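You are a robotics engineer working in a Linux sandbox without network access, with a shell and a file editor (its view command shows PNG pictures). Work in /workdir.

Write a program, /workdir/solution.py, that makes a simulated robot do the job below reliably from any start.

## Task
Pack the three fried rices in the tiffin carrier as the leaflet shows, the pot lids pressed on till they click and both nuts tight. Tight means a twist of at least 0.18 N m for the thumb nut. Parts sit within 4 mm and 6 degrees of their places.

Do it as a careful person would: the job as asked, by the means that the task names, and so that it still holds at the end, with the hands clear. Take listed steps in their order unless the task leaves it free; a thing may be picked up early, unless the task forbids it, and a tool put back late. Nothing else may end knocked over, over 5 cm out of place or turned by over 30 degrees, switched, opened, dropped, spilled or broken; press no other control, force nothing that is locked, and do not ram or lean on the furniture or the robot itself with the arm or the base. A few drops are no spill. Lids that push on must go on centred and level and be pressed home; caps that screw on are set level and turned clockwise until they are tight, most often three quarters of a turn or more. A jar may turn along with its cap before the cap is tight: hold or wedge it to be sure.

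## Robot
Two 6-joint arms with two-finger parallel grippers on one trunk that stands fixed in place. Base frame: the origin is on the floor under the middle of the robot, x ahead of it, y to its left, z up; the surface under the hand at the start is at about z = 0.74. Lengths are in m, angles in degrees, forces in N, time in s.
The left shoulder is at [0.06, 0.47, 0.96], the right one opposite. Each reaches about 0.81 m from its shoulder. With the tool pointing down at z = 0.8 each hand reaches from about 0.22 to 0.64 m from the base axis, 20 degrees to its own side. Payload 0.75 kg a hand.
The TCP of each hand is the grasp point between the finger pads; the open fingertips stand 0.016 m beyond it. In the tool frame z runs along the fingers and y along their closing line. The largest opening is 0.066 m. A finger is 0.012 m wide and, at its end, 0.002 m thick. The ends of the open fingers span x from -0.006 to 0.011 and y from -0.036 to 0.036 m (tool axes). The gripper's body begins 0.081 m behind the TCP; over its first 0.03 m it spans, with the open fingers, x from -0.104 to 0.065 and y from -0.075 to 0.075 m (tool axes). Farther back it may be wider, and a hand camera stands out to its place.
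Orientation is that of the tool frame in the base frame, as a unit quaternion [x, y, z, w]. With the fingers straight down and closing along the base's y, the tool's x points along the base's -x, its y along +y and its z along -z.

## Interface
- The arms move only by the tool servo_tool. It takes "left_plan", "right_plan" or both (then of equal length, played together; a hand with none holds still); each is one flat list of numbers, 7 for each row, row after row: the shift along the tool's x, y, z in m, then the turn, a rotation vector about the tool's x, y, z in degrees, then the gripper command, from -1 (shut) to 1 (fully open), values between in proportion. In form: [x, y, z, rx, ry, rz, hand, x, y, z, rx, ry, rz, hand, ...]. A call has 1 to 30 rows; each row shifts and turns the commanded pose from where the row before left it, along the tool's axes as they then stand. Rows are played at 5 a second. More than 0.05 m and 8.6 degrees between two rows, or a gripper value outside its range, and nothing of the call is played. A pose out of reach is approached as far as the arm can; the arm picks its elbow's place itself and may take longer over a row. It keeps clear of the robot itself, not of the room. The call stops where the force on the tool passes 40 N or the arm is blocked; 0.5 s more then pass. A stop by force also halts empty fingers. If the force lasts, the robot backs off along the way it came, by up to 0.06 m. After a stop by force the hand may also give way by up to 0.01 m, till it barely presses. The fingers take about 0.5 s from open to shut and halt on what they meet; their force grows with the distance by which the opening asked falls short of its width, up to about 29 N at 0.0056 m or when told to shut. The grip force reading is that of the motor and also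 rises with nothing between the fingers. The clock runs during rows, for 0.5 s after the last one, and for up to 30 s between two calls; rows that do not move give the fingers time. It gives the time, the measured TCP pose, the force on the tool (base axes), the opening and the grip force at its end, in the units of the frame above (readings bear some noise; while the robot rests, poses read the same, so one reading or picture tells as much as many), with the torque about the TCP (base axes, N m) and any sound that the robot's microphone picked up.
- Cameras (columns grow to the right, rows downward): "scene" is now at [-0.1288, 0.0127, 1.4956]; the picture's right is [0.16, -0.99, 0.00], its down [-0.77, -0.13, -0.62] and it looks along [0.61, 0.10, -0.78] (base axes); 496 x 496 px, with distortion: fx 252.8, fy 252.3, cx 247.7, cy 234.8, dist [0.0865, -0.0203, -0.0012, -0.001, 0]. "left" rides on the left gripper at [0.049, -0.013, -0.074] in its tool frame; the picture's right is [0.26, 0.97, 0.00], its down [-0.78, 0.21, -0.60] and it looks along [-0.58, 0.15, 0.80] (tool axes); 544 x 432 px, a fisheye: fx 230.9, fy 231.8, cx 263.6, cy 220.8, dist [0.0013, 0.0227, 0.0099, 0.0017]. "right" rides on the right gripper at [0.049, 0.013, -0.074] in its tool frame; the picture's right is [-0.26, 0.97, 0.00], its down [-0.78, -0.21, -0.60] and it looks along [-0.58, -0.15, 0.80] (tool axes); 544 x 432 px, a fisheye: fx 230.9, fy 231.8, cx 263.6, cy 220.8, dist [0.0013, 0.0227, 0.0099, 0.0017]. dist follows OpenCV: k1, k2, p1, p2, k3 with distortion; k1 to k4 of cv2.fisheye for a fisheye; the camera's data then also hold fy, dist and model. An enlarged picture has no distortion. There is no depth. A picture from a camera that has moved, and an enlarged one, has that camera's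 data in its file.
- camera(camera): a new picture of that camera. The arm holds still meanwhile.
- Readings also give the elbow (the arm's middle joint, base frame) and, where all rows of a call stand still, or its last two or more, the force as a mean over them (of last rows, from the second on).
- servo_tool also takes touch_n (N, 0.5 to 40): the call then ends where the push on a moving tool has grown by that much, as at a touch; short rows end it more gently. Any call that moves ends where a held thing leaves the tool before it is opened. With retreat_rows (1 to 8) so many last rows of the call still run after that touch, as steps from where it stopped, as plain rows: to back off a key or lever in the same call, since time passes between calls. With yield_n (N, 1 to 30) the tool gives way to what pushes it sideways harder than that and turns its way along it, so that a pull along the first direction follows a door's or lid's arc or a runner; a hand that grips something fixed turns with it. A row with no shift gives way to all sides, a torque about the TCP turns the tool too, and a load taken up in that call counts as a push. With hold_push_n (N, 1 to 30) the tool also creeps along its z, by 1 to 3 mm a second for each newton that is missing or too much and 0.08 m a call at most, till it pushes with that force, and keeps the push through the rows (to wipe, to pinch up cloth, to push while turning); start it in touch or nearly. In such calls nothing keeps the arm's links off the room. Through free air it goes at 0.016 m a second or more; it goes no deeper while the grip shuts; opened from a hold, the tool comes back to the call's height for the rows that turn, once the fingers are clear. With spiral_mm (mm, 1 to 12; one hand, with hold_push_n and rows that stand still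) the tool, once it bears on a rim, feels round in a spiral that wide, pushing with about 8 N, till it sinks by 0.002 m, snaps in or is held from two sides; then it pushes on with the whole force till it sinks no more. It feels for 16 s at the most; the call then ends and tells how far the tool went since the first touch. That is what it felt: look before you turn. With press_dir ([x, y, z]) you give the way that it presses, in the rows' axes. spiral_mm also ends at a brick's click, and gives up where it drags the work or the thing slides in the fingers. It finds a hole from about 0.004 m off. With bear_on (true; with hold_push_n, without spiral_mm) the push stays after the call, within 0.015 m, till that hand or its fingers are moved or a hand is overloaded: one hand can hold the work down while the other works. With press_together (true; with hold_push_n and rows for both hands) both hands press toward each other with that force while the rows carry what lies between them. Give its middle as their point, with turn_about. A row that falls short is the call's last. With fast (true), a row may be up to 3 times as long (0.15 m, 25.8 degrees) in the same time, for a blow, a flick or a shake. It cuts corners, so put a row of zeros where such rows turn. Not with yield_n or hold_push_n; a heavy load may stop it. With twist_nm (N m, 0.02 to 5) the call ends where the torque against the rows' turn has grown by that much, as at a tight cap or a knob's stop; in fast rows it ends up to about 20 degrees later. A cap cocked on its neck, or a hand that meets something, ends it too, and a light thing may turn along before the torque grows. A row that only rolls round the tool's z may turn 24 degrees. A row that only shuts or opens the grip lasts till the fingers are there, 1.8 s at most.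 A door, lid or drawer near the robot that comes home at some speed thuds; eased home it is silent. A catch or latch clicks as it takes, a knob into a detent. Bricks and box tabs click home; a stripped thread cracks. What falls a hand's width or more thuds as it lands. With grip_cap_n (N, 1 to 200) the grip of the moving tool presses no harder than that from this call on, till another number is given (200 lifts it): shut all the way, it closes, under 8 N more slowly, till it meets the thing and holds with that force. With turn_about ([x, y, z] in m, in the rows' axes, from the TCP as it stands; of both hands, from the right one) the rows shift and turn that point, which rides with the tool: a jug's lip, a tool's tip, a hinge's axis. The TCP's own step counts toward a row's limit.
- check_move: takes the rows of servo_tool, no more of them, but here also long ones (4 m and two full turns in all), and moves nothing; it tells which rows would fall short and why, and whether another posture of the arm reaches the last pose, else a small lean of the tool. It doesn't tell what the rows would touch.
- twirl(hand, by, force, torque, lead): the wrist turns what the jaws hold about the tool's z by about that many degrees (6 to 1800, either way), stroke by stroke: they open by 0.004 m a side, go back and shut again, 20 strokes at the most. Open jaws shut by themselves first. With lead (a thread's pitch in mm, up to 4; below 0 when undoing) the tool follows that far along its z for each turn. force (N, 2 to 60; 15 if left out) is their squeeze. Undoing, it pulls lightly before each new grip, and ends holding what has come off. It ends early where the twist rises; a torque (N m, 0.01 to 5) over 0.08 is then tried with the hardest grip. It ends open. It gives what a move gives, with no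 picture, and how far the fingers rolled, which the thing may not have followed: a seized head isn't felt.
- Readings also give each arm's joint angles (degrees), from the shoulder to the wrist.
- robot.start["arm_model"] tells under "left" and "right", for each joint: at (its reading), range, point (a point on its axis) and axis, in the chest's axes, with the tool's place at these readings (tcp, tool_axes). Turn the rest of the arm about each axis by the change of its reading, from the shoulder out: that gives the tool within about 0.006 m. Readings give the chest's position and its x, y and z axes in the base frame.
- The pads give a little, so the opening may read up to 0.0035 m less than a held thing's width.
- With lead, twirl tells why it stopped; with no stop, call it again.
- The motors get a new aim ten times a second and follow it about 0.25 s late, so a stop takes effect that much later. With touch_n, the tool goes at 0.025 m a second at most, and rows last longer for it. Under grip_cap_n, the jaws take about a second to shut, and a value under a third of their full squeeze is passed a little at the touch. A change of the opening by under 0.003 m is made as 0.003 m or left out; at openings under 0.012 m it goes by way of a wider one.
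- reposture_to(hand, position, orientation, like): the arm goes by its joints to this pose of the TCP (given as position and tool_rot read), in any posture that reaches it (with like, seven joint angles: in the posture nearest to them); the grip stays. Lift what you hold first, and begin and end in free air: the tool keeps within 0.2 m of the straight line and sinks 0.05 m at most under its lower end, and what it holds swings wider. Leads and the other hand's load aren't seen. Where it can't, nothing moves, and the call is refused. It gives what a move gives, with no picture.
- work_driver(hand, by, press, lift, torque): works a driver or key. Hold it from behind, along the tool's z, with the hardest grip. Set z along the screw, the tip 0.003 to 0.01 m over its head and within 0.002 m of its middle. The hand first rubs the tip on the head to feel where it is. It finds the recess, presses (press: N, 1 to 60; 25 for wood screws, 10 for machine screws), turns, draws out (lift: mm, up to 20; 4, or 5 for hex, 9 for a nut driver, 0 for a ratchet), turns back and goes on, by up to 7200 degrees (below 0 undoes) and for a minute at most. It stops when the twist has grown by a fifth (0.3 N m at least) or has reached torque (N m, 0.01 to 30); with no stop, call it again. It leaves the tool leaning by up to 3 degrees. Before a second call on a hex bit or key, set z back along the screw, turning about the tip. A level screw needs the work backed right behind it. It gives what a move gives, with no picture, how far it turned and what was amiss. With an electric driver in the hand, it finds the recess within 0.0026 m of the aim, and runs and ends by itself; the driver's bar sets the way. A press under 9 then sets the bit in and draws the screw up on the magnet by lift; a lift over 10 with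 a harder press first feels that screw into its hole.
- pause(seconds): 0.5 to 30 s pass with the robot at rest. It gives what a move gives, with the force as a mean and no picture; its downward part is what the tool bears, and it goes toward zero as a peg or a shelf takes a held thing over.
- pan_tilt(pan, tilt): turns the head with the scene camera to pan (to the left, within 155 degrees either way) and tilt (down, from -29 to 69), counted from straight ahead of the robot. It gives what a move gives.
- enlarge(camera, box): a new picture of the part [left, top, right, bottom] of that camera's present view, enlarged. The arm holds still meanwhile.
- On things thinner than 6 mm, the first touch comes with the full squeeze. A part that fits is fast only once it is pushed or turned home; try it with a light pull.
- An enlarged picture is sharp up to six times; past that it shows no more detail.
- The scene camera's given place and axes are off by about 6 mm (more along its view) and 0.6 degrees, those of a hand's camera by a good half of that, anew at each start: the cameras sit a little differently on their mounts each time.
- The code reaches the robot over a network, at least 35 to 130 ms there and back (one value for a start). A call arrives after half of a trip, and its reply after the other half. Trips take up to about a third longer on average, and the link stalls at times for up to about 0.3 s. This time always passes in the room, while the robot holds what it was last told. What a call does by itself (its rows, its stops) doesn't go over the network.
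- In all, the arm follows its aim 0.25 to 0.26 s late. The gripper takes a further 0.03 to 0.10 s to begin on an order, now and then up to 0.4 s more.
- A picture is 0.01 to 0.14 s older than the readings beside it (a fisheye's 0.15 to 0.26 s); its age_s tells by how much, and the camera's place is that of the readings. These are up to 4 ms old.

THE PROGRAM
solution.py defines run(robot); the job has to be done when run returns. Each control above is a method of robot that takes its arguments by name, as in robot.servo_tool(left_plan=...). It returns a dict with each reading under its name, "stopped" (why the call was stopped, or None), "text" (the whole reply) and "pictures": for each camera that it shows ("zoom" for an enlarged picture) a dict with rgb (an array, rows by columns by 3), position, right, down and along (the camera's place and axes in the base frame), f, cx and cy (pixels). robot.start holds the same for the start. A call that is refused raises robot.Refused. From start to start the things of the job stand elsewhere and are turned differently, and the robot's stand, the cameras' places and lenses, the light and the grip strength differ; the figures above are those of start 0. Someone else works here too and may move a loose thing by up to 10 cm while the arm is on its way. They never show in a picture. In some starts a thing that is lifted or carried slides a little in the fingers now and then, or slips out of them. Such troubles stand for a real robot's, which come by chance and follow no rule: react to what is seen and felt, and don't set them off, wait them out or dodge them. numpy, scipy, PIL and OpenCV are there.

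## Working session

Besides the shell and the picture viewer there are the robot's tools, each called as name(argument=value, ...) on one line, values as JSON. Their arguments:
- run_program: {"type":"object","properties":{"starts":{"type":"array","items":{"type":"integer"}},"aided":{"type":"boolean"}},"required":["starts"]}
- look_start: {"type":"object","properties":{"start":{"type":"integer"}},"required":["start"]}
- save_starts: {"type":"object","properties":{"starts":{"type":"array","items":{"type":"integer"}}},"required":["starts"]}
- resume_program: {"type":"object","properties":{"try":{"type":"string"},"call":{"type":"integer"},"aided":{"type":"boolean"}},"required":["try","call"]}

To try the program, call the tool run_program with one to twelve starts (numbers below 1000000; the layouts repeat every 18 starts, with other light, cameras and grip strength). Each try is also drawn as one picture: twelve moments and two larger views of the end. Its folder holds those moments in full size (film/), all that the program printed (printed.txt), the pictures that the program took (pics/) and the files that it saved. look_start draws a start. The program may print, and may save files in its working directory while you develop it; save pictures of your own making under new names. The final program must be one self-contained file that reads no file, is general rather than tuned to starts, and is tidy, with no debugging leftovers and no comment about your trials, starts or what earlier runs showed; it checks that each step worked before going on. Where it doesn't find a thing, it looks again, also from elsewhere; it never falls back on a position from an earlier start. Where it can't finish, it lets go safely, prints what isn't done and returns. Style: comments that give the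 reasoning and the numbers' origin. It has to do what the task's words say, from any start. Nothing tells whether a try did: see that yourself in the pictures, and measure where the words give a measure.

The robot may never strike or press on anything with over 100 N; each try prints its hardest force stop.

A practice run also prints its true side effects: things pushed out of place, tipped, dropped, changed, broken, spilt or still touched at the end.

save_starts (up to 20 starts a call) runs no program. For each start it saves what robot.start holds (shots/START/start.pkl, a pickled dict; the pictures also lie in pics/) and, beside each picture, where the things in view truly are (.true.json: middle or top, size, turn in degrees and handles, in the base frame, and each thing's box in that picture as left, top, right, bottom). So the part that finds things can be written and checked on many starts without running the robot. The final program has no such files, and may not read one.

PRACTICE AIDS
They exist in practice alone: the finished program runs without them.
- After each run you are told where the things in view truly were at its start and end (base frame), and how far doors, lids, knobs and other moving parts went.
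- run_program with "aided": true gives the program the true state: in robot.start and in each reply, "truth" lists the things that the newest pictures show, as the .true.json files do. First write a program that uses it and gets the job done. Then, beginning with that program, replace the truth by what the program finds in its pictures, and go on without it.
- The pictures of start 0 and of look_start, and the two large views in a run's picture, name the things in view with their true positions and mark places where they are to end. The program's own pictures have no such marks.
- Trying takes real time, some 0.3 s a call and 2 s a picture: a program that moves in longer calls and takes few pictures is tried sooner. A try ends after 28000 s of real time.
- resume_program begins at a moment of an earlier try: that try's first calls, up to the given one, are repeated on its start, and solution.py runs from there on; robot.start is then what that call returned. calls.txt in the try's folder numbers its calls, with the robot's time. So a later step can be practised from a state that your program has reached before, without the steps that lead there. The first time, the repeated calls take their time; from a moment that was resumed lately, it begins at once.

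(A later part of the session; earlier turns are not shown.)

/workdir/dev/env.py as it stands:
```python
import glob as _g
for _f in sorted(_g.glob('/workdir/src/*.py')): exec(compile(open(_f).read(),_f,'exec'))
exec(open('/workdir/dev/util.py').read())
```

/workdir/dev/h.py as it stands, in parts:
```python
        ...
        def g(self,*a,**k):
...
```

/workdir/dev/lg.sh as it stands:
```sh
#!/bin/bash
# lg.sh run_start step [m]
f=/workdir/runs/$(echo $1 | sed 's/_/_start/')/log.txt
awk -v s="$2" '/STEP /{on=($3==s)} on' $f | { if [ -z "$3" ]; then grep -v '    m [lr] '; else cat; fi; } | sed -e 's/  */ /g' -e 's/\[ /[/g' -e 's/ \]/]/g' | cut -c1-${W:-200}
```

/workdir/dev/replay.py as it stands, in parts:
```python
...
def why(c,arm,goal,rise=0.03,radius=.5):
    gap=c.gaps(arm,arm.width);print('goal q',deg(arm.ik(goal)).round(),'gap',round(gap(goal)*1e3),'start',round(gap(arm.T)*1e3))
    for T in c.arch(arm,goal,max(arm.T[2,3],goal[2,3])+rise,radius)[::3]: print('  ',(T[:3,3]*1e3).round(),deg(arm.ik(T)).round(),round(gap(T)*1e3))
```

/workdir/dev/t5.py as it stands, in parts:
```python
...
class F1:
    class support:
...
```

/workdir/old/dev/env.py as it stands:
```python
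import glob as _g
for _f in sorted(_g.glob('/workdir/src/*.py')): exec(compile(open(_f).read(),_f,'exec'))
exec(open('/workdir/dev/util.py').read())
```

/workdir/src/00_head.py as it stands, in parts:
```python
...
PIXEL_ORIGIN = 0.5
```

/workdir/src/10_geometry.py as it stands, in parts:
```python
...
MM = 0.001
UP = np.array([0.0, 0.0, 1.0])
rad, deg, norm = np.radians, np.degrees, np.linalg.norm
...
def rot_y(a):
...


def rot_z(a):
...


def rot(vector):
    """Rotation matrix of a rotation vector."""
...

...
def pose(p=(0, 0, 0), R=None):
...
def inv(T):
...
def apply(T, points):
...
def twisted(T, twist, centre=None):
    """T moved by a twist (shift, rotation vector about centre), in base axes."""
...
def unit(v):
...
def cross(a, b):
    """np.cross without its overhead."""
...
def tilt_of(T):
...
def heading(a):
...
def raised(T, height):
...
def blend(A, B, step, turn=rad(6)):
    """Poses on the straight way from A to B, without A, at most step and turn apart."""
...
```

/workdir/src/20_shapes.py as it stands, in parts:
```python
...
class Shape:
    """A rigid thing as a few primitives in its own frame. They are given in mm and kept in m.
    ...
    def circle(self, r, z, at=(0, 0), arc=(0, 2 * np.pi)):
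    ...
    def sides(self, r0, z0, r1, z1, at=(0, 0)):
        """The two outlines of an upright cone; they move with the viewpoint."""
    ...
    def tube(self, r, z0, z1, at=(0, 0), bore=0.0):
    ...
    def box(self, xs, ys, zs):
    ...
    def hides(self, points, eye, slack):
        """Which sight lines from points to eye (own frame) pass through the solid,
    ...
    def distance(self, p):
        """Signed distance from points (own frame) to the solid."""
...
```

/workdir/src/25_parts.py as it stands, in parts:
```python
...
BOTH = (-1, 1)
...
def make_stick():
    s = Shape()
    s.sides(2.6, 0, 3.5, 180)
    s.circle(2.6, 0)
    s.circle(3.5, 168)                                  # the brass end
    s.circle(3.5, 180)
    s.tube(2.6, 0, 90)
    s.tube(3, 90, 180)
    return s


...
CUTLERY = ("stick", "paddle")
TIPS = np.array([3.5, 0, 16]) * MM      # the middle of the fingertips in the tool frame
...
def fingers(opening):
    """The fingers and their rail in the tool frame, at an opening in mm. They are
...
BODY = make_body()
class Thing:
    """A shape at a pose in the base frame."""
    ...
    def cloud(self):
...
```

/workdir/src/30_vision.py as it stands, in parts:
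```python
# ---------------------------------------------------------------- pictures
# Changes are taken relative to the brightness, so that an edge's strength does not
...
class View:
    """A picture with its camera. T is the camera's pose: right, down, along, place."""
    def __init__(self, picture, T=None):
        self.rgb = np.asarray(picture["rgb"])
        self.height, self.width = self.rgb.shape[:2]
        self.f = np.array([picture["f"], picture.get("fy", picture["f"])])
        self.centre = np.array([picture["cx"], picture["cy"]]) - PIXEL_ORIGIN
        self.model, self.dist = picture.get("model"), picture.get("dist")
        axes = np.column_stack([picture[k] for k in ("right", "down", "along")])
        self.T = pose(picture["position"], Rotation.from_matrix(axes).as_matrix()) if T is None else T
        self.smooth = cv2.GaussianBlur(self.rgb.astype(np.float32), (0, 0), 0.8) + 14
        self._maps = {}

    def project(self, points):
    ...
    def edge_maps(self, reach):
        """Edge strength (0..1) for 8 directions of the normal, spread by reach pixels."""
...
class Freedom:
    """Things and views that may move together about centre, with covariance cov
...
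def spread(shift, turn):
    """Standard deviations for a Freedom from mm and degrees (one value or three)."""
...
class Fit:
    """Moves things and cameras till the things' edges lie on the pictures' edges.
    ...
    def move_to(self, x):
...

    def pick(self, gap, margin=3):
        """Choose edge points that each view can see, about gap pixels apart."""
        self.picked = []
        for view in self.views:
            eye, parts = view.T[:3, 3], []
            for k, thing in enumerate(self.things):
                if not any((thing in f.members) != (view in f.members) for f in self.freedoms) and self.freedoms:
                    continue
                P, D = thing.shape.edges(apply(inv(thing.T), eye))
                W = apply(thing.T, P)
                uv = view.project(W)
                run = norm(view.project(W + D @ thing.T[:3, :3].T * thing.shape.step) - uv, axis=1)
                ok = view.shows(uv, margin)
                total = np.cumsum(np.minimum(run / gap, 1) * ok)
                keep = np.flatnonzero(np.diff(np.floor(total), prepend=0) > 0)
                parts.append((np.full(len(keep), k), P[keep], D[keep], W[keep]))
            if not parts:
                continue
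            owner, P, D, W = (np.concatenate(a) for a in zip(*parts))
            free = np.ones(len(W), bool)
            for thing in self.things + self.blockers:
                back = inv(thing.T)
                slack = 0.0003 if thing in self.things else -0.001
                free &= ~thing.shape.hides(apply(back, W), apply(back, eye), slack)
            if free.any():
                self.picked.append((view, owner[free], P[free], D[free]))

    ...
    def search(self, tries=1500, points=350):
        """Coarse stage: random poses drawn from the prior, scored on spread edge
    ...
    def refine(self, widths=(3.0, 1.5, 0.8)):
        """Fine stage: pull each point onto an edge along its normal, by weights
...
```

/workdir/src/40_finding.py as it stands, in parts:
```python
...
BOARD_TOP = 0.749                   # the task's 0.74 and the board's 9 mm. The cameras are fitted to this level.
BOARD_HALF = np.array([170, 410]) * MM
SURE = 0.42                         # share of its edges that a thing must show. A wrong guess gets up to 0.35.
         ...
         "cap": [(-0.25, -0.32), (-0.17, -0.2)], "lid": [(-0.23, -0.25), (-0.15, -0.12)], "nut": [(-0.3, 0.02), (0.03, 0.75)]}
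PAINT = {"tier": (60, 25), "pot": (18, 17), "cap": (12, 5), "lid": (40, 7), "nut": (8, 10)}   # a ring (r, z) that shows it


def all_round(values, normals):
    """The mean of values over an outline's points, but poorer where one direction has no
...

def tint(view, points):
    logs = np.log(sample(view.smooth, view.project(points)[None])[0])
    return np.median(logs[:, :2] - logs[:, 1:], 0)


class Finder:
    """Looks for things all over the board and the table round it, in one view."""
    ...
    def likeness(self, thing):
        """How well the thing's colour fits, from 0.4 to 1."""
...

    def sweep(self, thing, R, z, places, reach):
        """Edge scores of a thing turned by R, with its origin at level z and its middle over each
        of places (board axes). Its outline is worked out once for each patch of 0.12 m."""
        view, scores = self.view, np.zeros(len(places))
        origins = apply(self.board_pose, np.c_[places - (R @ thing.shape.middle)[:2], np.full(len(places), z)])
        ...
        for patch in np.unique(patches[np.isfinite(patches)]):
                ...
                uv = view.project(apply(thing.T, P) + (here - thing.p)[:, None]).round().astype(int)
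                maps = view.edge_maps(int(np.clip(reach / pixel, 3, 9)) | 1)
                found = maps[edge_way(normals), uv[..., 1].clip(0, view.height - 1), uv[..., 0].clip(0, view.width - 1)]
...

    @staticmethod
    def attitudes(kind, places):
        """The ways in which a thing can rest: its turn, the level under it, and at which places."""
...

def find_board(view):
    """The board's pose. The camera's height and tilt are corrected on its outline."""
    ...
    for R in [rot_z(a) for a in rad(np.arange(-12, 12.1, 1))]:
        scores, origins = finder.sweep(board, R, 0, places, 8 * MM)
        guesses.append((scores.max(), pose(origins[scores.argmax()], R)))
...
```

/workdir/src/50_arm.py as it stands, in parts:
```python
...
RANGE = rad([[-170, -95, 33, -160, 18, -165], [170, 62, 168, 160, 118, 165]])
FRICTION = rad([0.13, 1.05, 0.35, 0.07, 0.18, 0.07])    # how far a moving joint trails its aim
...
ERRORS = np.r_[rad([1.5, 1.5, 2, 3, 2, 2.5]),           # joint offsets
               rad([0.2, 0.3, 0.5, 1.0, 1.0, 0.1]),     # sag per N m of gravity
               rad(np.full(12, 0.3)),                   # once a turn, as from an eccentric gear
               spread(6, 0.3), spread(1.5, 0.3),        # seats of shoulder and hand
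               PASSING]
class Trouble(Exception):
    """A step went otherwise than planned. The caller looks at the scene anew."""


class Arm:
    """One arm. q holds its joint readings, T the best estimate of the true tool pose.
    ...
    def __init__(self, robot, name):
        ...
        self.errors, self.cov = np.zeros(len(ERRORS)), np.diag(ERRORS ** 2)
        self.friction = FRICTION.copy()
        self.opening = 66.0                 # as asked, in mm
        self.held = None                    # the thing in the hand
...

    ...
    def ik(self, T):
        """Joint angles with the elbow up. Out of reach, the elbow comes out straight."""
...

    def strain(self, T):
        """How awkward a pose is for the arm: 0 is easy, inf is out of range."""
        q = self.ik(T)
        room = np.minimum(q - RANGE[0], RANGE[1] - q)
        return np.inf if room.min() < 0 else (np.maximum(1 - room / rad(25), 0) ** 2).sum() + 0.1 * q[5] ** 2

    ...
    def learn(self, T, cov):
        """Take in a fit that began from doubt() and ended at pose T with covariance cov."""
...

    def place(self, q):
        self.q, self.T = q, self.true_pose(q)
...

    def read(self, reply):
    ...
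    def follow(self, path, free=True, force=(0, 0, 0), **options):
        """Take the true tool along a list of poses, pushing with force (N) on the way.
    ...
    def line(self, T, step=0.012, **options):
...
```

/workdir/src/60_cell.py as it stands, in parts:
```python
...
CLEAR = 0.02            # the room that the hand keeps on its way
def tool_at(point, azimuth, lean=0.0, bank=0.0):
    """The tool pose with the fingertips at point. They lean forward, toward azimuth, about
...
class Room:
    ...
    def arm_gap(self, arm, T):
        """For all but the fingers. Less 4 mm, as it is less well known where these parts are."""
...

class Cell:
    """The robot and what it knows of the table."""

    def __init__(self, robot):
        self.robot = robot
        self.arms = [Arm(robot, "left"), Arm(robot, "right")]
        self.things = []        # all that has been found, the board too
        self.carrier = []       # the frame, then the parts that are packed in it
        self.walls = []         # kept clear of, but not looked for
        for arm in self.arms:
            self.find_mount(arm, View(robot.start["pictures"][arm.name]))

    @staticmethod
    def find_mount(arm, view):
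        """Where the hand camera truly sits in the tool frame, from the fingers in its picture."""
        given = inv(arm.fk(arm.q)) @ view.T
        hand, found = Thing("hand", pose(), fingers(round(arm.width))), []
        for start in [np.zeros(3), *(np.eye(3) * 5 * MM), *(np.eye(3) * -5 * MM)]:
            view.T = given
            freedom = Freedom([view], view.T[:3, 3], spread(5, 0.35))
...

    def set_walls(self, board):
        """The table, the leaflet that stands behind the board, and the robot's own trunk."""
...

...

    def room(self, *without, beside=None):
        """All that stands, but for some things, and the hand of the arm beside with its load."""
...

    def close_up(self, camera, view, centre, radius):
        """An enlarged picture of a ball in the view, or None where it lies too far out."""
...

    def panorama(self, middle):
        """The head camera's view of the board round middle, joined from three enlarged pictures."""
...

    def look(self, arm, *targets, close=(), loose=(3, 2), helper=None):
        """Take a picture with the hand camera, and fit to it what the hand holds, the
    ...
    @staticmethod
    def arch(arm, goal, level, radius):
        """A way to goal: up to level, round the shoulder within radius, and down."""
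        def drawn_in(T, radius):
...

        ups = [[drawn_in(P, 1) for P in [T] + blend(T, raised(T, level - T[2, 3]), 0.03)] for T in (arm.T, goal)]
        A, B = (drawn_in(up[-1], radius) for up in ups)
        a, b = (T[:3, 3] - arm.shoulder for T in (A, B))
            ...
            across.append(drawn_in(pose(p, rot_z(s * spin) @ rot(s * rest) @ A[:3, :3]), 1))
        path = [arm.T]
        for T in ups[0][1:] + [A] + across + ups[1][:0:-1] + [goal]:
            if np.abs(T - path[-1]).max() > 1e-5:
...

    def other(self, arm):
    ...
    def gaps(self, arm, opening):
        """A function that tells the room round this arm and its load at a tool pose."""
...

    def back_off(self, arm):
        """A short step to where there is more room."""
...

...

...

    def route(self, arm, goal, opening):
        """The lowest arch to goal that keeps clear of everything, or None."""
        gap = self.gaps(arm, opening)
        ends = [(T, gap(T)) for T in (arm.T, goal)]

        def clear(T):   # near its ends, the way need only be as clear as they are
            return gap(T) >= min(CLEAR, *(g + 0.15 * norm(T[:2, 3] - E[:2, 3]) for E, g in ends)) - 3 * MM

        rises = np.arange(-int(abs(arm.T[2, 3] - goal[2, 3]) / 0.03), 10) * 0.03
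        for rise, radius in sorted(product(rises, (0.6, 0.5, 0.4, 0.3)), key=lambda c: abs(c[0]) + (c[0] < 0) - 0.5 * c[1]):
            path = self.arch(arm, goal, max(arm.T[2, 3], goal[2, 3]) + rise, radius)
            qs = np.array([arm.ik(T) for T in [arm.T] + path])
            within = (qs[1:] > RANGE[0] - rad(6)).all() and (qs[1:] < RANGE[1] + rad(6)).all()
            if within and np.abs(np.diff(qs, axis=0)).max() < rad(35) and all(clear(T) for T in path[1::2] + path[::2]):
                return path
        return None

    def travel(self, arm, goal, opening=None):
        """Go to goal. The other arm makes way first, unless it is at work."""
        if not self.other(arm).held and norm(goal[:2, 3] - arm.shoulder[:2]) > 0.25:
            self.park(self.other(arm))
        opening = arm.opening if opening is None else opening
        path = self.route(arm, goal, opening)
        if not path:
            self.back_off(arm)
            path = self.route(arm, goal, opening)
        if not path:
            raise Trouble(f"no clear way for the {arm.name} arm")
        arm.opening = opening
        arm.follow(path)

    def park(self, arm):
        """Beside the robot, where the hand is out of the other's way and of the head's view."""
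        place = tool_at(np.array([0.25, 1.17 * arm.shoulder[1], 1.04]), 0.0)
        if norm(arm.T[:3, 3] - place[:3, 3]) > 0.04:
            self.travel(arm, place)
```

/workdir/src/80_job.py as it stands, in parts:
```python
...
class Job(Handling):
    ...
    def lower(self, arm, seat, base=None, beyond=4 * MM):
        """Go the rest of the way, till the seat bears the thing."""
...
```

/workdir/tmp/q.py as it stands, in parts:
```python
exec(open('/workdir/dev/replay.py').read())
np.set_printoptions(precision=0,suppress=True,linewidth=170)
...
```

```bash
cd /workdir; python3 - <<'E'
p='/workdir/src/60_cell.py';s=open(p).read()
a=s.index('    def back_off(self, arm):');b=s.index('    def park(self, arm):')
s=s[:a]+'''    def route(self, arm, goal, opening):
        """The lowest arch to goal that keeps clear of everything, or None. Where the
        way straight up is barred, it begins or ends with a short step aside."""
        gap = self.gaps(arm, opening)
        ends = [(T, gap(T)) for T in (arm.T, goal)]

        def clear(T):   # near its ends, the way need only be as clear as they are
            return gap(T) >= min(CLEAR, *(g + 0.15 * norm(T[:2, 3] - E[:2, 3]) for E, g in ends)) - 3 * MM

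        def passable(path):
            qs = np.array([arm.ik(T) for T in path])
            within = (qs[1:] > RANGE[0] - rad(6)).all() and (qs[1:] < RANGE[1] + rad(6)).all()
            return within and np.abs(np.diff(qs, axis=0)).max() < rad(35) and all(clear(T) for T in path[1::2] + path[::2])

        def by_way_of(A, B):
            first, last = (blend(*pair, 0.015) if pair[0] is not pair[1] else [] for pair in ((arm.T, A), (B, goal)))
            rises = np.arange(-int(abs(A[2, 3] - B[2, 3]) / 0.03), 10) * 0.03
            for rise, radius in sorted(product(rises, (0.6, 0.5, 0.4, 0.3)), key=lambda c: abs(c[0]) + (c[0] < 0) - 0.5 * c[1]):
                path = first + self.arch(arm, A, B, max(A[2, 3], B[2, 3]) + rise, radius) + last
                if passable([arm.T] + path):
                    return path
            return None

        def doors(T):
            steps = np.random.default_rng(0).normal([0, 0, 0.02, 0, 0, 0], [0.04, 0.04, 0.02, 0, 0, rad(12)], (60, 6))
            found = [D for D in (twisted(T, step) for step in steps) if passable([T] + blend(T, D, 0.012))]
            return [T] + sorted(found, key=lambda D: 2 * MM * min(arm.strain(raised(D, 0.04)), 5) - gap(D) - gap(raised(D, 0.05)))[:3]

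        path = by_way_of(arm.T, goal)
        for pair in () if path else list(product(doors(arm.T), doors(goal)))[:0:-1]:
            path = path or by_way_of(*pair)
        return path

    def travel(self, arm, goal, opening=None):
        """Go to goal. The other arm makes way first, unless it is at work."""
        if not self.other(arm).held and norm(goal[:2, 3] - arm.shoulder[:2]) > 0.25:
            self.park(self.other(arm))
        opening = arm.opening if opening is None else opening
        path = self.route(arm, goal, opening)
        if not path:
            raise Trouble(f"no clear way for the {arm.name} arm")
        arm.opening = opening
        arm.follow(path)

'''+s[b:]
s=s.replace('def arch(arm, goal, level, radius):\n        """A way to goal:','def arch(arm, start, goal, level, radius):\n        """A way from start to goal:')
s=s.replace("for T in (arm.T, goal)]\n        A, B = (drawn_in","for T in (start, goal)]\n        A, B = (drawn_in").replace("        path = [arm.T]\n        for T in ups","        path = [start]\n        for T in ups")
open(p,'w').write(s)
p='/workdir/dev/replay.py';s=open(p).read()
s=s.replace("c.arch(arm,goal,","c.arch(arm,arm.T,goal,");open(p,'w').write(s)
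E
for a in "23 15" "34 2" "34 3"; do set -- $a; W=170 dev/lg.sh 010_$1 $2 | tail -5; done; W=170 dev/lg.sh 010_23 16 | tail -4; W=170 dev/lg.sh 010_25 12 | tail -5;  W=170 dev/lg.sh 010_34 12 | tail -5; W=170 dev/lg.sh 010_34 13 | tail -5
```

```text
[558] LOWER right [82. 8. 29.]
[564] LET_GO right
[567] CHECK_SEATED right stick [82. 8. 4.]
[567] L74 r sc0.41 d[-0.8 -0.4 0.6][-0. 0.1 0.1] | stick 0.33/81 [-0.5 0.4 -0.4] y0.6 t5.1
[567] TROUBLE Trouble('the stick is not seen where it was') [' self.confirm(thing, self.look(arm, thing, loose=(1.5, 2), **seeing))']
[202] L33 l sc0.76 d[-0.3 0.2 -0.][-0.1 0.1 0.1] | frame 0.78/109 [-0.1 0.1 -0.2] y-0.2 t0.1 | held 0.78/127 [-0.7 0.9 0.2] [0.1 0.1 -0.1] @[-0.3 1. 25.1] t0.4
[202] LOWER left [0. 0. 10.]
[204] LET_GO left
[208] CHECK_SEATED left red pot [0. 0. 10.]
[208] L34 l sc0.76 d[-0. -0. 0.2][0. 0. 0.] | red pot 0.77/114 [0.7 -0.1 -0.2] y-0.0 t0.1
[208] q [-43. 34. 100. -0. 46. -103.] lean 0.0
[219] L35 l sc0.69 d[0.7 0.4 -0.6][-0. -0.3 -0.1] | cap 0.87/90 [0.2 -0.2 -0.1] y-0.1 t0.1
[221] L36 l sc0.68 d[0.1 0.2 0.][0.3 0.1 -0.1] | cap 0.87/97 [-0.2 0.1 -0.1] y-0.0 t0.1
[226] L37 l sc0.70 d[-0.6 0.1 -0.2][-0.1 -0. 0.] | held 0.71/95 [0. 0.6 -0.3] [11. 0.9 0.] @[-17.1 148.8 31.3] t10.7
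[229] TROUBLE Trouble('no clear way for the left arm') [' self.travel(plan.arm, raised(self.frame.T @ seat, approach) @ inv(plan.arm.grip))']
[588] L75 r sc0.71 d[-0. -1.3 -2.8][0.7 -0.6 0.4] | paddle 0.71/83 [2. -0.2 0.1] y0.0 t1.4
[590] L76 r sc0.71 d[0.1 -0.1 -0.1][-0. -0. 0.1] | paddle 0.74/77 [0.1 0.2 0.3] y-0.1 t1.4
[596] L77 r sc0.70 d[0.2 -0.1 0.1][0.1 -0. -0.] | held 0.85/119 [-0.4 -0. 0.6] [0.4 0.2 -0.3] @[230.9 -326. 71.7] t1.5
[599] TROUBLE Trouble('no clear way for the right arm') [' self.travel(plan.arm, raised(self.frame.T @ seat, approach) @ inv(plan.arm.grip))']
[176] L23 r sc0.53 d[-2.1 1.2 1.8][0.6 -0.9 -0.5] | nut 0.53/316 [-0.3 2.8 6.4] y0.0 t16.6
[178] L24 r sc0.61 d[-0. -1.3 0.2][-0.4 0.3 0.5] | nut 0.52/319 [0.2 -1.5 -0.] y0.0 t16.4
[185] L25 r sc0.86 d[0.4 0.7 -0.4][-0.1 0.1 -0.] | held 0.79/67 [0.1 -1.7 -1.] [-0.4 -0.1 -0.] @[-51. -405.8 25.2] t16.0
[185] PUT_DOWN right [304. 80. 749.]
[190] TROUBLE Trouble('no clear way for the right arm') [' self.travel(arm, raised(goal, 0.025) @ inv(arm.grip))']
[317] LET_GO right
[320] L49 r sc0.70 d[-0.1 0.1 0.][-0.2 0.1 0.] | nut 0.69/75 [0.7 0.3 1.1] y-0.0 t0.0
[320] GRAB left nut [0.5 1.9 22.]
[320] q [-65. 57. 53. 0. 70. 85.] lean 0.0
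[333] TROUBLE Trouble('no clear way for the left arm') [' self.travel(arm, raised(thing.T @ grasp, over), hold.opening)']
[440] STOPPED stopped in row 6 (right hand): the held thing left the tool; the commanded pose is now the measured one
[440] stroke stopped in row 6 (right hand): the held thing left the tool; the commanded pose is now the measured one -0.01 21.6 -7.4 [2.1 -0.6 25.6] [(0.935, 88.0, 0)]
[441] L63 r sc0.38 d[-0.5 0.5 -1.1][0.1 -0.3 0.] | frame 0.15/388 [-1.5 -2.8 -0.6] y-2.2 t0.4
[441] L64 r sc0.38 d[0. -0.1 0.1][0. 0. 0.] | nut 0.20/331 [-1.2 -4.5 -3.4] y-0.0 t0.6
[441] TROUBLE Trouble('the nut is not seen where it was') [' self.confirm(nut, fit)']
```

```bash
cd /workdir; python3 - <<'E'
def sub(p,*pairs):
    s=open(p).read()
    for a,b in pairs:
        assert s.count(a)==1,(p,a,s.count(a))
        s=s.replace(a,b)
    open(p,'w').write(s)
def between(p,a,b,new):
    s=open(p).read();i=s.index(a);j=s.index(b,i) if b else len(s);open(p,'w').write(s[:i]+new+s[j:])
import builtins;open('/workdir/dev/ed.py','w').write('''def sub(p,*pairs):
    p='/workdir/'+p;s=open(p).read()
    for a,b in pairs:
        assert s.count(a)==1,(p,a,s.count(a))
        s=s.replace(a,b)
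    open(p,'w').write(s)
def between(p,a,b,new):
    p='/workdir/'+p;s=open(p).read();i=s.index(a);j=s.index(b,i) if b else len(s);open(p,'w').write(s[:i]+new+s[j:])
''')
exec(open('/workdir/dev/ed.py').read())
sub('src/25_parts.py',('''    s.sides(2.6, 0, 3.5, 180)
    s.circle(2.6, 0)
''','''    s.sides(1.5, 0, 2.8, 30)
    s.sides(2.8, 30, 3.5, 180)
    s.circle(1.5, 0)
'''),('''    s.tube(2.6, 0, 90)
''','''    s.tube(1.5, 0, 20)
    s.tube(2.4, 20, 90)
'''))
sub('src/30_vision.py',("        self._maps = {}\n","        self.screens = []       # things that block this view alone\n        self._maps = {}\n"),
("for thing in self.things + self.blockers:","for thing in self.things + self.blockers + view.screens:"),
('''    def pick(self, gap, margin=3):''','''    def share(self, things):
        """The support of some things taken together."""
        return sum(self.support[t] * self.seen[t] for t in things) / max(sum(self.seen[t] for t in things), 1)

    def pick(self, gap, margin=3):'''))
between('src/40_finding.py','    @staticmethod\n    def attitudes','def find_board','''    def rests(self, thing, others):
        """The ways in which a thing can rest: its turn, its origin's level, and at which places."""
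        kind, step = thing.kind, np.clip(thing.shape.radius / 5, 3 * MM, 5 * MM)
        places = np.array(list(product(*(np.arange(-h, h, step) for h in BOARD_HALF + 0.11))))
        places = places[in_sight(self.view.T[:3, 3], apply(self.board_pose, np.c_[places, np.full(len(places), 8 * MM)]), others)]
        beyond, size, table = (np.abs(places) - BOARD_HALF).max(1), thing.shape.high[0], -9 * MM

        def rest(R, floor, allowed):
            return R, floor - (thing.shape.cloud @ R[2]).min(), places[allowed]

        upright = [rot_z(a) for a in rad(np.arange(0, {"frame": 360, "handle": 180}.get(kind, 1), 12))]
        lying = [rot_z(a) @ rot_y(np.pi / 2) for a in rad(np.arange(0, 360, 30 if kind == "nut" else 6))]
        for R in upright * (kind not in CUTLERY) + lying * (kind in CUTLERY + ("nut",)):
            yield rest(R, 0, beyond < 5 * MM)
            yield rest(R, table, beyond > 0.5 * size)
        for axis, sign, tilt in product((0, 1), BOTH, OVERHANG.get(kind, ())):
            over = sign * places[:, axis] - BOARD_HALF[axis]
            yield rest(rot(cross(UP, sign * np.eye(3)[axis]) * rad(tilt)), table, (over > -6 * MM) & (over < size) & (beyond < size))

    def settle(self, thing, others, shift, turn):
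        """Fit a thing from where it is thought to be. Returns how sure that is, from 0 to 1."""
        for share in (1, 0.3):
            floor, tilt = thing.cloud[:, 2].min(), 0 if thing.level else 3
            freedom = Freedom([thing], thing.middle, share * spread((shift, shift, 0), (tilt, tilt, turn)))
            fit = Fit([self.view], [thing], [freedom], others, gap=3).search(600).refine()
            thing.T = raised(thing.T, floor - thing.cloud[:, 2].min())
        twin = any(t.kind in ("cap", "nut") and t.shape.distance(apply(inv(t.T), thing.cloud)).min() < -2 * MM for t in others)
        return 0 if twin or fit.seen[thing] < 12 else all_round(fit.hit, fit.normals) * self.likeness(thing)

    def find(self, thing, others, rests):
        """Put the thing where it fits best among the others. Returns how sure that is."""
        guesses = []
        for R, z, places in rests:
            scores, origins = self.sweep(thing, R, z, places)
            for _ in range(6 if len(scores) else 0):
                k = scores.argmax()
                thing.T = pose(origins[k], self.board_pose[:3, :3] @ R)
                guesses.append((scores[k] * self.likeness(thing), thing.T))
                scores = np.where(norm(origins - origins[k], axis=1) < 0.015, -1, scores)
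        results = [(0, thing.T)]
        for _, T in sorted(guesses, key=lambda g: -g[0])[:10]:
            thing.T, thing.level = T, tilt_of(T) < rad(1)
            results.append((self.settle(thing, others, 3, 8) - 0.02 * (not thing.level), thing.T))
        sure, thing.T = max(results, key=lambda r: r[0])
        thing.level = tilt_of(thing.T) < rad(1)
        if thing.kind == "tier" and sure > 0:       # so far only its round body has counted
            body, turns = thing.T, []
            for yaw in rad(np.arange(0, 180, 5)):
                thing.T = body @ pose(R=rot_z(yaw))
                turns.append((Fit([self.view], [thing], [], others, gap=2).refine((1.5,)).near, thing.T))
            thing.T = max(turns, key=lambda t: t[0])[1]
            sure = self.settle(thing, others, 1.5, 3)
        return sure


''')
sub('src/40_finding.py',("def sweep(self, thing, R, z, places, reach):","def sweep(self, thing, R, z, places):"),
("maps = view.edge_maps(int(np.clip(reach / pixel, 3, 9)) | 1)","maps = view.edge_maps(int(np.clip(min(thing.shape.radius / 4.5, 6 * MM) / pixel, 3, 9)) | 1)"),
("finder.sweep(board, R, 0, places, 8 * MM)","finder.sweep(board, R, 0, places)"),
('''def tint(view''','''def in_sight(eye, points, things):
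    """Which points no thing hides from eye."""
    free = np.ones(len(points), bool)
    for thing in things:
        back = inv(thing.T)
        free[free] = ~thing.shape.hides(apply(back, points[free]), apply(back, eye), -2 * MM)
    return free


def tint(view'''),
("   # a ring (r, z) that shows it\n",'''   # a ring (r, z) that shows it
# The tilts (degrees) of a thing that hangs over the board's edge and bears on the table, 9 mm lower.
OVERHANG = {"nut": (16, 50), "cap": (23,), "pot": (20,), "tier": (9,)}
'''))
sub('src/50_arm.py',("spread(6, 0.3), spread(1.5, 0.3),        # seats of shoulder and hand","spread((9, 9, 6), 0.4),                  # the shoulder's seat, with the map's own error\n               spread(1.5, 0.3),                        # the hand's seat"),
('''    def strain(self, T):
        """How awkward a pose is for the arm: 0 is easy, inf is out of range."""''','''    def strain(self, T, slack=0):
        """How awkward a pose is for the arm: 0 is easy, inf is out of range by over slack degrees."""'''),
("if room.min() < 0 else","if room.min() < -rad(slack) else"),
('''    def place(self, q):''','''    def forget(self):
        """Trust what was learnt less, in case a wrong fit has crept in."""
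        self.cov = 0.97 * self.cov + 0.03 * np.diag(ERRORS ** 2)

    def place(self, q):'''))
between('src/60_cell.py','class Cell:','    @staticmethod\n    def find_mount','''class Cell:
    """The robot and what it knows of the table."""

    def __init__(self, robot):
        self.robot = robot
        self.arms = [Arm(robot, "left"), Arm(robot, "right")]
        self.things = []        # all that has been found, the board too
        self.carrier = []       # the frame, then the parts that are packed in it
        self.board = self.head = None       # head is the head camera's view, once it is set
        # Walls are kept clear of, but not looked for. Till the board is found, all the room
        # up to the tips of the rods counts as one; then comes the robot's own trunk.
        unknown, trunk = Shape(), Shape()
        unknown.box((150, 900), (-700, 800), (700, 945))
        trunk.box((-200, 155), (-300, 300), (500, 840))
        self.walls = [Thing("wall", pose(), unknown), Thing("wall", pose(), trunk)]
        for arm in self.arms:
            self.find_mount(arm, View(robot.start["pictures"][arm.name]))

''')
between('src/60_cell.py','    def set_walls','    def room(','''    def set_board(self, board):
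        """With the board come the table and the leaflet that stands behind it."""
        around = Shape()
        around.box((-400, 600), (-700, 900), (-100, -9))
        around.box((190, 300), (-270, 270), (-9, 350))
        self.board, self.walls[0] = board, Thing("wall", board.T, around)

    def standing(self):
        return [t for t in self.things if all(t is not arm.held for arm in self.arms)]

    def loose(self, kind=None, colour=None):
        return [t for t in self.things if t not in self.carrier and t is not self.board
                and kind in (None, t.kind) and colour in (None, t.colour)]

''')
between('src/60_cell.py','    def panorama','    @staticmethod\n    def arch','''    def look(self, arm, *targets, close=(), loose=(3, 2), helper=None, afar=()):
        """Take a picture with the hand camera, and fit to it what the hand holds, the
        hand itself and the targets, which may have moved by loose (mm, degrees).

        close and afar list balls (centre, radius) for the hand's and the head's camera to enlarge.
        With a helper, that arm's camera looks too, and takes the close ones. Returns the fit."""
        arms, held = [arm, helper] if helper else [arm], [arm.held] if arm.held else []
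        hands, wide, views, moving = [], [], [], []
        for a in arms:
            doubt = a.doubt()
            own = [View(self.robot.camera(camera=a.name)["pictures"][a.name], a.T @ a.mount)]
            own += [v for v in (self.close_up(a.name, own[0], *ball) for ball in close if a is arms[-1]) if v]
            hands.append(Thing("hand", a.T, fingers(max(0, round(a.width)))))
            moving.append(Freedom(hands[-1:] + own + held * (a is arm), a.T[:3, 3], doubt))
            wide, views = wide + own[:1], views + own
        heads = [v for v in (self.close_up("scene", self.head, *ball) for ball in afar) if v]
        for view in heads:
            view.screens = [Thing("hand", arm.T, BODY)]
        views, everything = views + heads, self.standing() + held + hands
        groups = [[t] for t in self.loose() if t in everything and t not in held] + [self.carrier]
        sought = [g for g in groups if set(g) & set(targets)]

        def in_hand(scale):
            """The pads keep a thing centred and square to them, but it can swing about the closing line."""
            axes, swing = np.kron(np.eye(2), hands[0].T[:3, :3]), 1.5 if arm.held.kind in ("pot", "cap", "nut") else 3
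            sizes = scale * spread((1.5, 0.5, 1.5), (1.5, swing, 2))
            return Freedom(held, apply(hands[0].T, TIPS), axes @ np.diag(sizes ** 2) @ axes.T)

        def on_board(group, shift, turn):
            rise, tilt = (0.5, 0.1) if group[0].level else (shift, 1.5 * turn)
            if group[0].kind in CUTLERY and tilt_of(group[0].T) < rad(20):      # it stands in a hole, with some play
                shift, rise, tilt = shift / 3, shift / 4, turn / 2
            return Freedom(group, group[0].p, spread((shift, shift, rise), (tilt, tilt, turn)))

        def fit_held(grip, scale):
            arm.held.T = hands[0].T @ grip
            fit = Fit(views, held, [in_hand(scale)], everything).search(1000).refine()
            return fit, inv(hands[0].T) @ arm.held.T

        stages = [Fit([v], self.standing(), [m], everything).search().refine((3.0, 1.5)) for v, m in zip(wide, moving)]
        if held:
            # Starting from the pose in which it was taken keeps small errors from adding up.
            # Only where another pose fits clearly better has the thing slid in the fingers.
            usual, slid = fit_held(arm.anchor, 1), fit_held(arm.grip, 3)
            if slid[0].score > usual[0].score + 0.07:
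                arm.anchor = slid[1]
                usual = fit_held(arm.anchor, 1)
            arm.held.T = hands[0].T @ usual[1]
            stages.append(usual[0])
        for group in sought:
            Fit(views, group, [on_board(group, *loose)], everything).search(1000).refine((3.0, 1.5))
        # At last all of it together, so that the errors of the map do not bend the hand's pose.
        x, mapped = np.concatenate([s.x for s in stages]), {t: t.T for g in groups if g not in sought for t in g}
        for stage in stages[:len(arms)]:
            stage.move_to(0 * stage.x)
        if held:
            arm.held.T = hands[0].T @ arm.anchor
            stages[-1].freedoms[0].centre = apply(hands[0].T, TIPS)
        freedoms = [s.freedoms[0] for s in stages] + [on_board(g, *(loose if g in sought else (0.8, 0.5))) for g in groups]
        freedoms += [Freedom([v], v.T[:3, 3], spread(0.5, 0.04)) for v in heads]
        fit = Fit(views, self.standing() + held, freedoms, hands)
        fit.move_to(np.r_[x, np.zeros(len(fit.x) - len(x))])
        fit.refine((2.5,) * len(heads) + (1.5, 1.0, 0.7))
        for thing, T in mapped.items():
            thing.T = T
        if held:
            arm.grip = inv(hands[0].T) @ arm.held.T
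        for a, hand, freedom in zip(arms, hands, moving):
            a.learn(hand.T, freedom.cov)
        return fit

    def sight(self, arm, thing, loose=(3, 2), least=0.35, **seeing):
        """Like look, but the thing has to show. If it does not, it is looked for farther round."""
        before = {t: t.T for t in self.standing()}
        for doubt in (loose, (9, 6)):
            fit = self.look(arm, thing, loose=doubt, **seeing)
            if fit.share(self.carrier if thing in self.carrier else [thing]) >= least:
                return fit
            for t, T in before.items():
                t.T = T
        raise Trouble(f"the {thing} is not seen where it was", thing)

    @staticmethod
    def awkward(arm, T, rise, opening=0, room=None, slack=0):
        """The cost of working at tool pose T and up to rise over it. It is inf where the
        arm's range, or 2 mm of room, is missed by over slack (degrees, mm)."""
        poses = [raised(T, h) for h in np.linspace(0, rise, 2 + int(rise / 0.05))]
        cost = max(arm.strain(P, slack) for P in poses)
        if room and cost < np.inf:
            tips = min(room.gap(fingers(opening), P) for P in poses)
            rest = min(room.arm_gap(arm, P) for P in poses)
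            cost += np.inf if min(tips, rest) < (2 - slack) * MM else 2 * (1 - min(2 * tips, rest) / CLEAR) ** 2
        return cost

''')
sub('src/50_arm.py',('''    """A step went otherwise than planned. The caller looks at the scene anew."""
''','''    """A step went otherwise than planned, so the scene has to be looked at anew."""

    def __init__(self, text, unseen=None):
        super().__init__(text)
        self.unseen = unseen    # the thing that was not where it was thought to be
'''))
E
cat > src/65_survey.py <<'E'
# ---------------------------------------------------------------- the map
TIERS = {"red": 4, "yellow": 50, "green": 96}      # from the bottom up, as in the leaflet, with their heights in mm
# The big things come first, since they hide the small ones.
PARTS = ([("frame", None)] + [("tier", c) for c in TIERS] + [("lid", None), ("handle", None)] + [("stick", None)] * 2
         + [("paddle", None)] + [("pot", c) for c in TIERS] + [("cap", None)] * 3 + [("nut", None)] * 2)
RACK = {"stick": [(135, -255), (135, -305)], "paddle": [(133, -355)]}      # its holes, in the board's axes


class Survey(Cell):
    def __init__(self, robot):
        super().__init__(robot)
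        self.missing = [Thing(kind, pose(), colour=colour) for kind, colour in PARTS]
        self.bound = None       # a thing on its way into the carrier, its seat, and how high over it it may hang

    @property
    def frame(self):
        return self.carrier[0]

    def panorama(self, low, high):
        """The head camera's view of the box from low to high, blended from enlarged pictures."""
        head, f = self.head, 1250.0     # about their own focal length: a pixel is 0.8 mm on the board
        uv = head.project(np.array(list(product(*zip(low, high))))).clip(2, head.width - 3)
        first, last = uv.min(0), np.maximum(uv.max(0) - 100, 0)
        corners = product(*(np.linspace(a, b, 2 + int((b - a) / 88)).astype(int).tolist() for a, b in zip(first, last)))
        tiles = [View(self.robot.enlarge(camera="scene", box=[u, v, u + 100, v + 100])["pictures"]["zoom"]) for u, v in corners]
        origin = np.min([-t.centre / t.f for t in tiles], 0) * f
        size = np.max([([t.width, t.height] - t.centre) / t.f for t in tiles], 0) * f - origin
        total = 0
        for t in tiles:     # each has its own exposure, so they fade into each other
            weight = np.outer(*(np.bartlett(n + 2)[1:-1] for n in (t.height, t.width)))[..., None]
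            layers = np.dstack([t.rgb * weight, weight]).astype(np.float32)
            total = total + cv2.warpAffine(layers, np.c_[np.diag(f / t.f), -origin - t.centre * f / t.f], tuple(size.astype(int)))
        cx, cy = PIXEL_ORIGIN - origin
        axes = dict(zip(("right", "down", "along", "position"), head.T[:3].T))
        return View(dict(rgb=total[..., :3] / np.maximum(total[..., 3:], 1e-9), f=f, cx=cx, cy=cy, **axes))

    def survey(self, unseen=None):
        """Bring the map up to date from the head camera. What that does not show, the hands look for."""
        for arm in self.arms:
            self.park(arm)
        first = self.board is None
        if first:
            self.robot.pan_tilt(pan=0, tilt=50)
            self.head = View(self.robot.camera(camera="scene")["pictures"]["scene"])
        view = self.panorama([0.16, -0.48, 0.74], [0.74, 0.62, 0.88])      # all that the arms can reach
        if first:
            board = find_board(view)
            if board is None:
                raise Trouble("the board is not seen")
            self.set_board(board)
            self.things.append(board)
        finder = Finder(view, self.board.T)
        self.check_map(finder, unseen)
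        self.seek(finder)
        if not self.carrier:
            raise Trouble("the frame is not seen")
        if first:
            freedoms = [Freedom([t], t.p, spread((1, 1, 0), (0, 0, 1))) for t in self.things]
            Fit([view], self.things, freedoms + [Freedom([view], view.T[:3, 3], spread(3, 0.2))]).refine()
            self.head.T = view.T
            self.set_board(self.board)
        for arm in self.arms:
            self.calibrate(arm)
        self.seek_by_hand()

    def others(self, thing):
        return [t for t in self.things + self.walls[:1] if t is not thing]

    def lose(self, thing):
        self.things.remove(thing)
        self.missing.append(thing)
        self.missing.sort(key=lambda t: PARTS.index((t.kind, t.colour)))

    def check_map(self, finder, unseen):
        """Things that are gone from their places count as missing. Those that the head
        cannot see are left in the map, unless a hand has looked for them in vain."""
        if self.carrier:
            freedom = Freedom(self.carrier, self.frame.p, spread((10, 10, 0), (0, 0, 7)))
            if Fit([finder.view], self.carrier, [freedom], self.things).search(3000).refine().score < SURE:
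                if len(self.carrier) > 1:
                    raise Trouble("the carrier is not seen")
                self.lose(self.carrier.pop())
        for thing in self.loose():
            before, shown = thing.T, in_sight(finder.view.T[:3, 3], raised_points(thing), self.others(thing)).mean()
            if thing is unseen or finder.settle(thing, self.others(thing), 2, 2) < 0.85 * SURE and shown > 0.6:
                self.lose(thing)
            thing.T = before

    def rests_in_holes(self, thing):
        """Where a thing can be apart from the board: in the rack, or at or over its seat."""
        near = np.array(list(product(np.arange(-6, 7, 3), repeat=2))) * MM
        for hole in RACK.get(thing.kind, ()):
            yield np.eye(3), 0, np.array([hole]) * MM
        if self.bound and self.bound[0] is thing:
            seat = inv(self.board.T) @ self.frame.T @ self.bound[1]
            tilts = [rot(rad(7) * heading(a)) for a in rad([0, 90, 180, 270])]
            for R, rise in product([np.eye(3)] + tilts, np.arange(0, self.bound[2], 4 * MM)):
                yield R @ seat[:3, :3], seat[2, 3] + rise, seat[:2, 3] + near
            if thing.kind in ("pot", "cap", "nut"):     # it may have dropped on what is packed already
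                top = self.carrier[-1 if thing.kind == "pot" else -2]
                places = apply(inv(self.board.T), top.p)[:2] + np.array(list(product(np.arange(-50, 51, 3), repeat=2))) * MM
                yield np.eye(3), top.p[2] - BOARD_TOP + (26 if top.kind == "tier" else 10) * MM, places

    def seek(self, finder):
        for thing in list(self.missing):
            others = self.others(thing)
            for rests in (self.rests_in_holes(thing), finder.rests(thing, others)):
                if finder.find(thing, others, rests) > SURE:
                    self.missing.remove(thing)
                    self.things.append(thing)
                    self.carrier += [thing] * (thing.kind == "frame")
                    break

    def calibrate(self, arm):
        """Two looks at the board from well above all that stands on it teach an arm where it truly is."""
        side, middle = np.sign(arm.shoulder[1]), self.board.p
        views = [([middle[0] - 0.03, middle[1] + side * 0.3, 0.985], 20, 0), ([middle[0] - 0.05, side * 0.17, 0.985], 45, 20)]
        for point, azimuth, lean in views if not arm.calibrated else ():
            self.travel(arm, tool_at(np.array(point), -side * rad(azimuth), rad(lean)))
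            if self.look(arm).score < SURE:
                arm.forget(1)
                raise Trouble(f"the {arm.name} hand's camera does not show the board as expected")
        arm.calibrated = True

    def seek_by_hand(self):
        """Look from close by at the places that the head cannot see, and then at the others."""
        spots = apply(self.board.T, [[x, y, 0.008] for x, y in product(*(np.arange(-h, h, 0.015) for h in BOARD_HALF + 0.04))])
        spots = spots[in_sight(np.array([*self.board.p[:2], 20]), spots, self.things + self.walls)]
        worth = np.where(in_sight(self.head.T[:3, 3], spots, self.things), 0.02, 1)
        for _ in range(8 if self.missing else 0):
            options, room = [], self.room()
            for arm, x, y, z, azimuth in product(self.arms, np.arange(0.3, 0.7, 0.07), np.arange(-0.55, 0.66, 0.08),
                                                 (0.87, 0.97), rad(np.arange(-120, 121, 40))):
                T = tool_at(np.array([x, y, z]), azimuth)
                if arm.strain(T) < 1.5 and min(room.gap(fingers(66), T), room.arm_gap(arm, T)) > 0.8 * CLEAR:
                    camera = T @ arm.mount
                    local = apply(inv(camera), spots)
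                    seen = (norm(local, axis=1) < 0.33) & (unit(local)[:, 2] > 0.65)
                    seen[seen] = in_sight(camera[:3, 3], spots[seen], self.things + [Thing("hand", T, fingers(66))])
                    options.append((worth[seen].sum(), arm, T, seen))
            _, arm, T, seen = max(options, key=lambda o: o[0])
            worth[seen] *= 0.2
            self.travel(arm, T, 66)
            view = self.look(arm).views[0]
            view.screens = [Thing("hand", arm.T, fingers(66))]
            self.seek(Finder(view, self.board.T))
            if not self.missing:
                return
E
python3 - <<'E'
exec(open('/workdir/dev/ed.py').read())
sub('src/65_survey.py',("raised_points(thing)","thing.cloud + 3 * MM * UP"))
sub('src/50_arm.py',('''    def forget(self):
        """Trust what was learnt less, in case a wrong fit has crept in."""
        self.cov = 0.97 * self.cov + 0.03 * np.diag(ERRORS ** 2)
''','''    def forget(self, share):
        """Drop a share of what was learnt, in case a wrong fit has crept in."""
        self.errors = (1 - share) * self.errors
        self.cov = (1 - share) * self.cov + share * np.diag(ERRORS ** 2)
        self.place(self.q)
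'''),("        self.friction = FRICTION.copy()\n","        self.friction, self.calibrated = FRICTION.copy(), False\n"))
E
```

```text
(no output)
```

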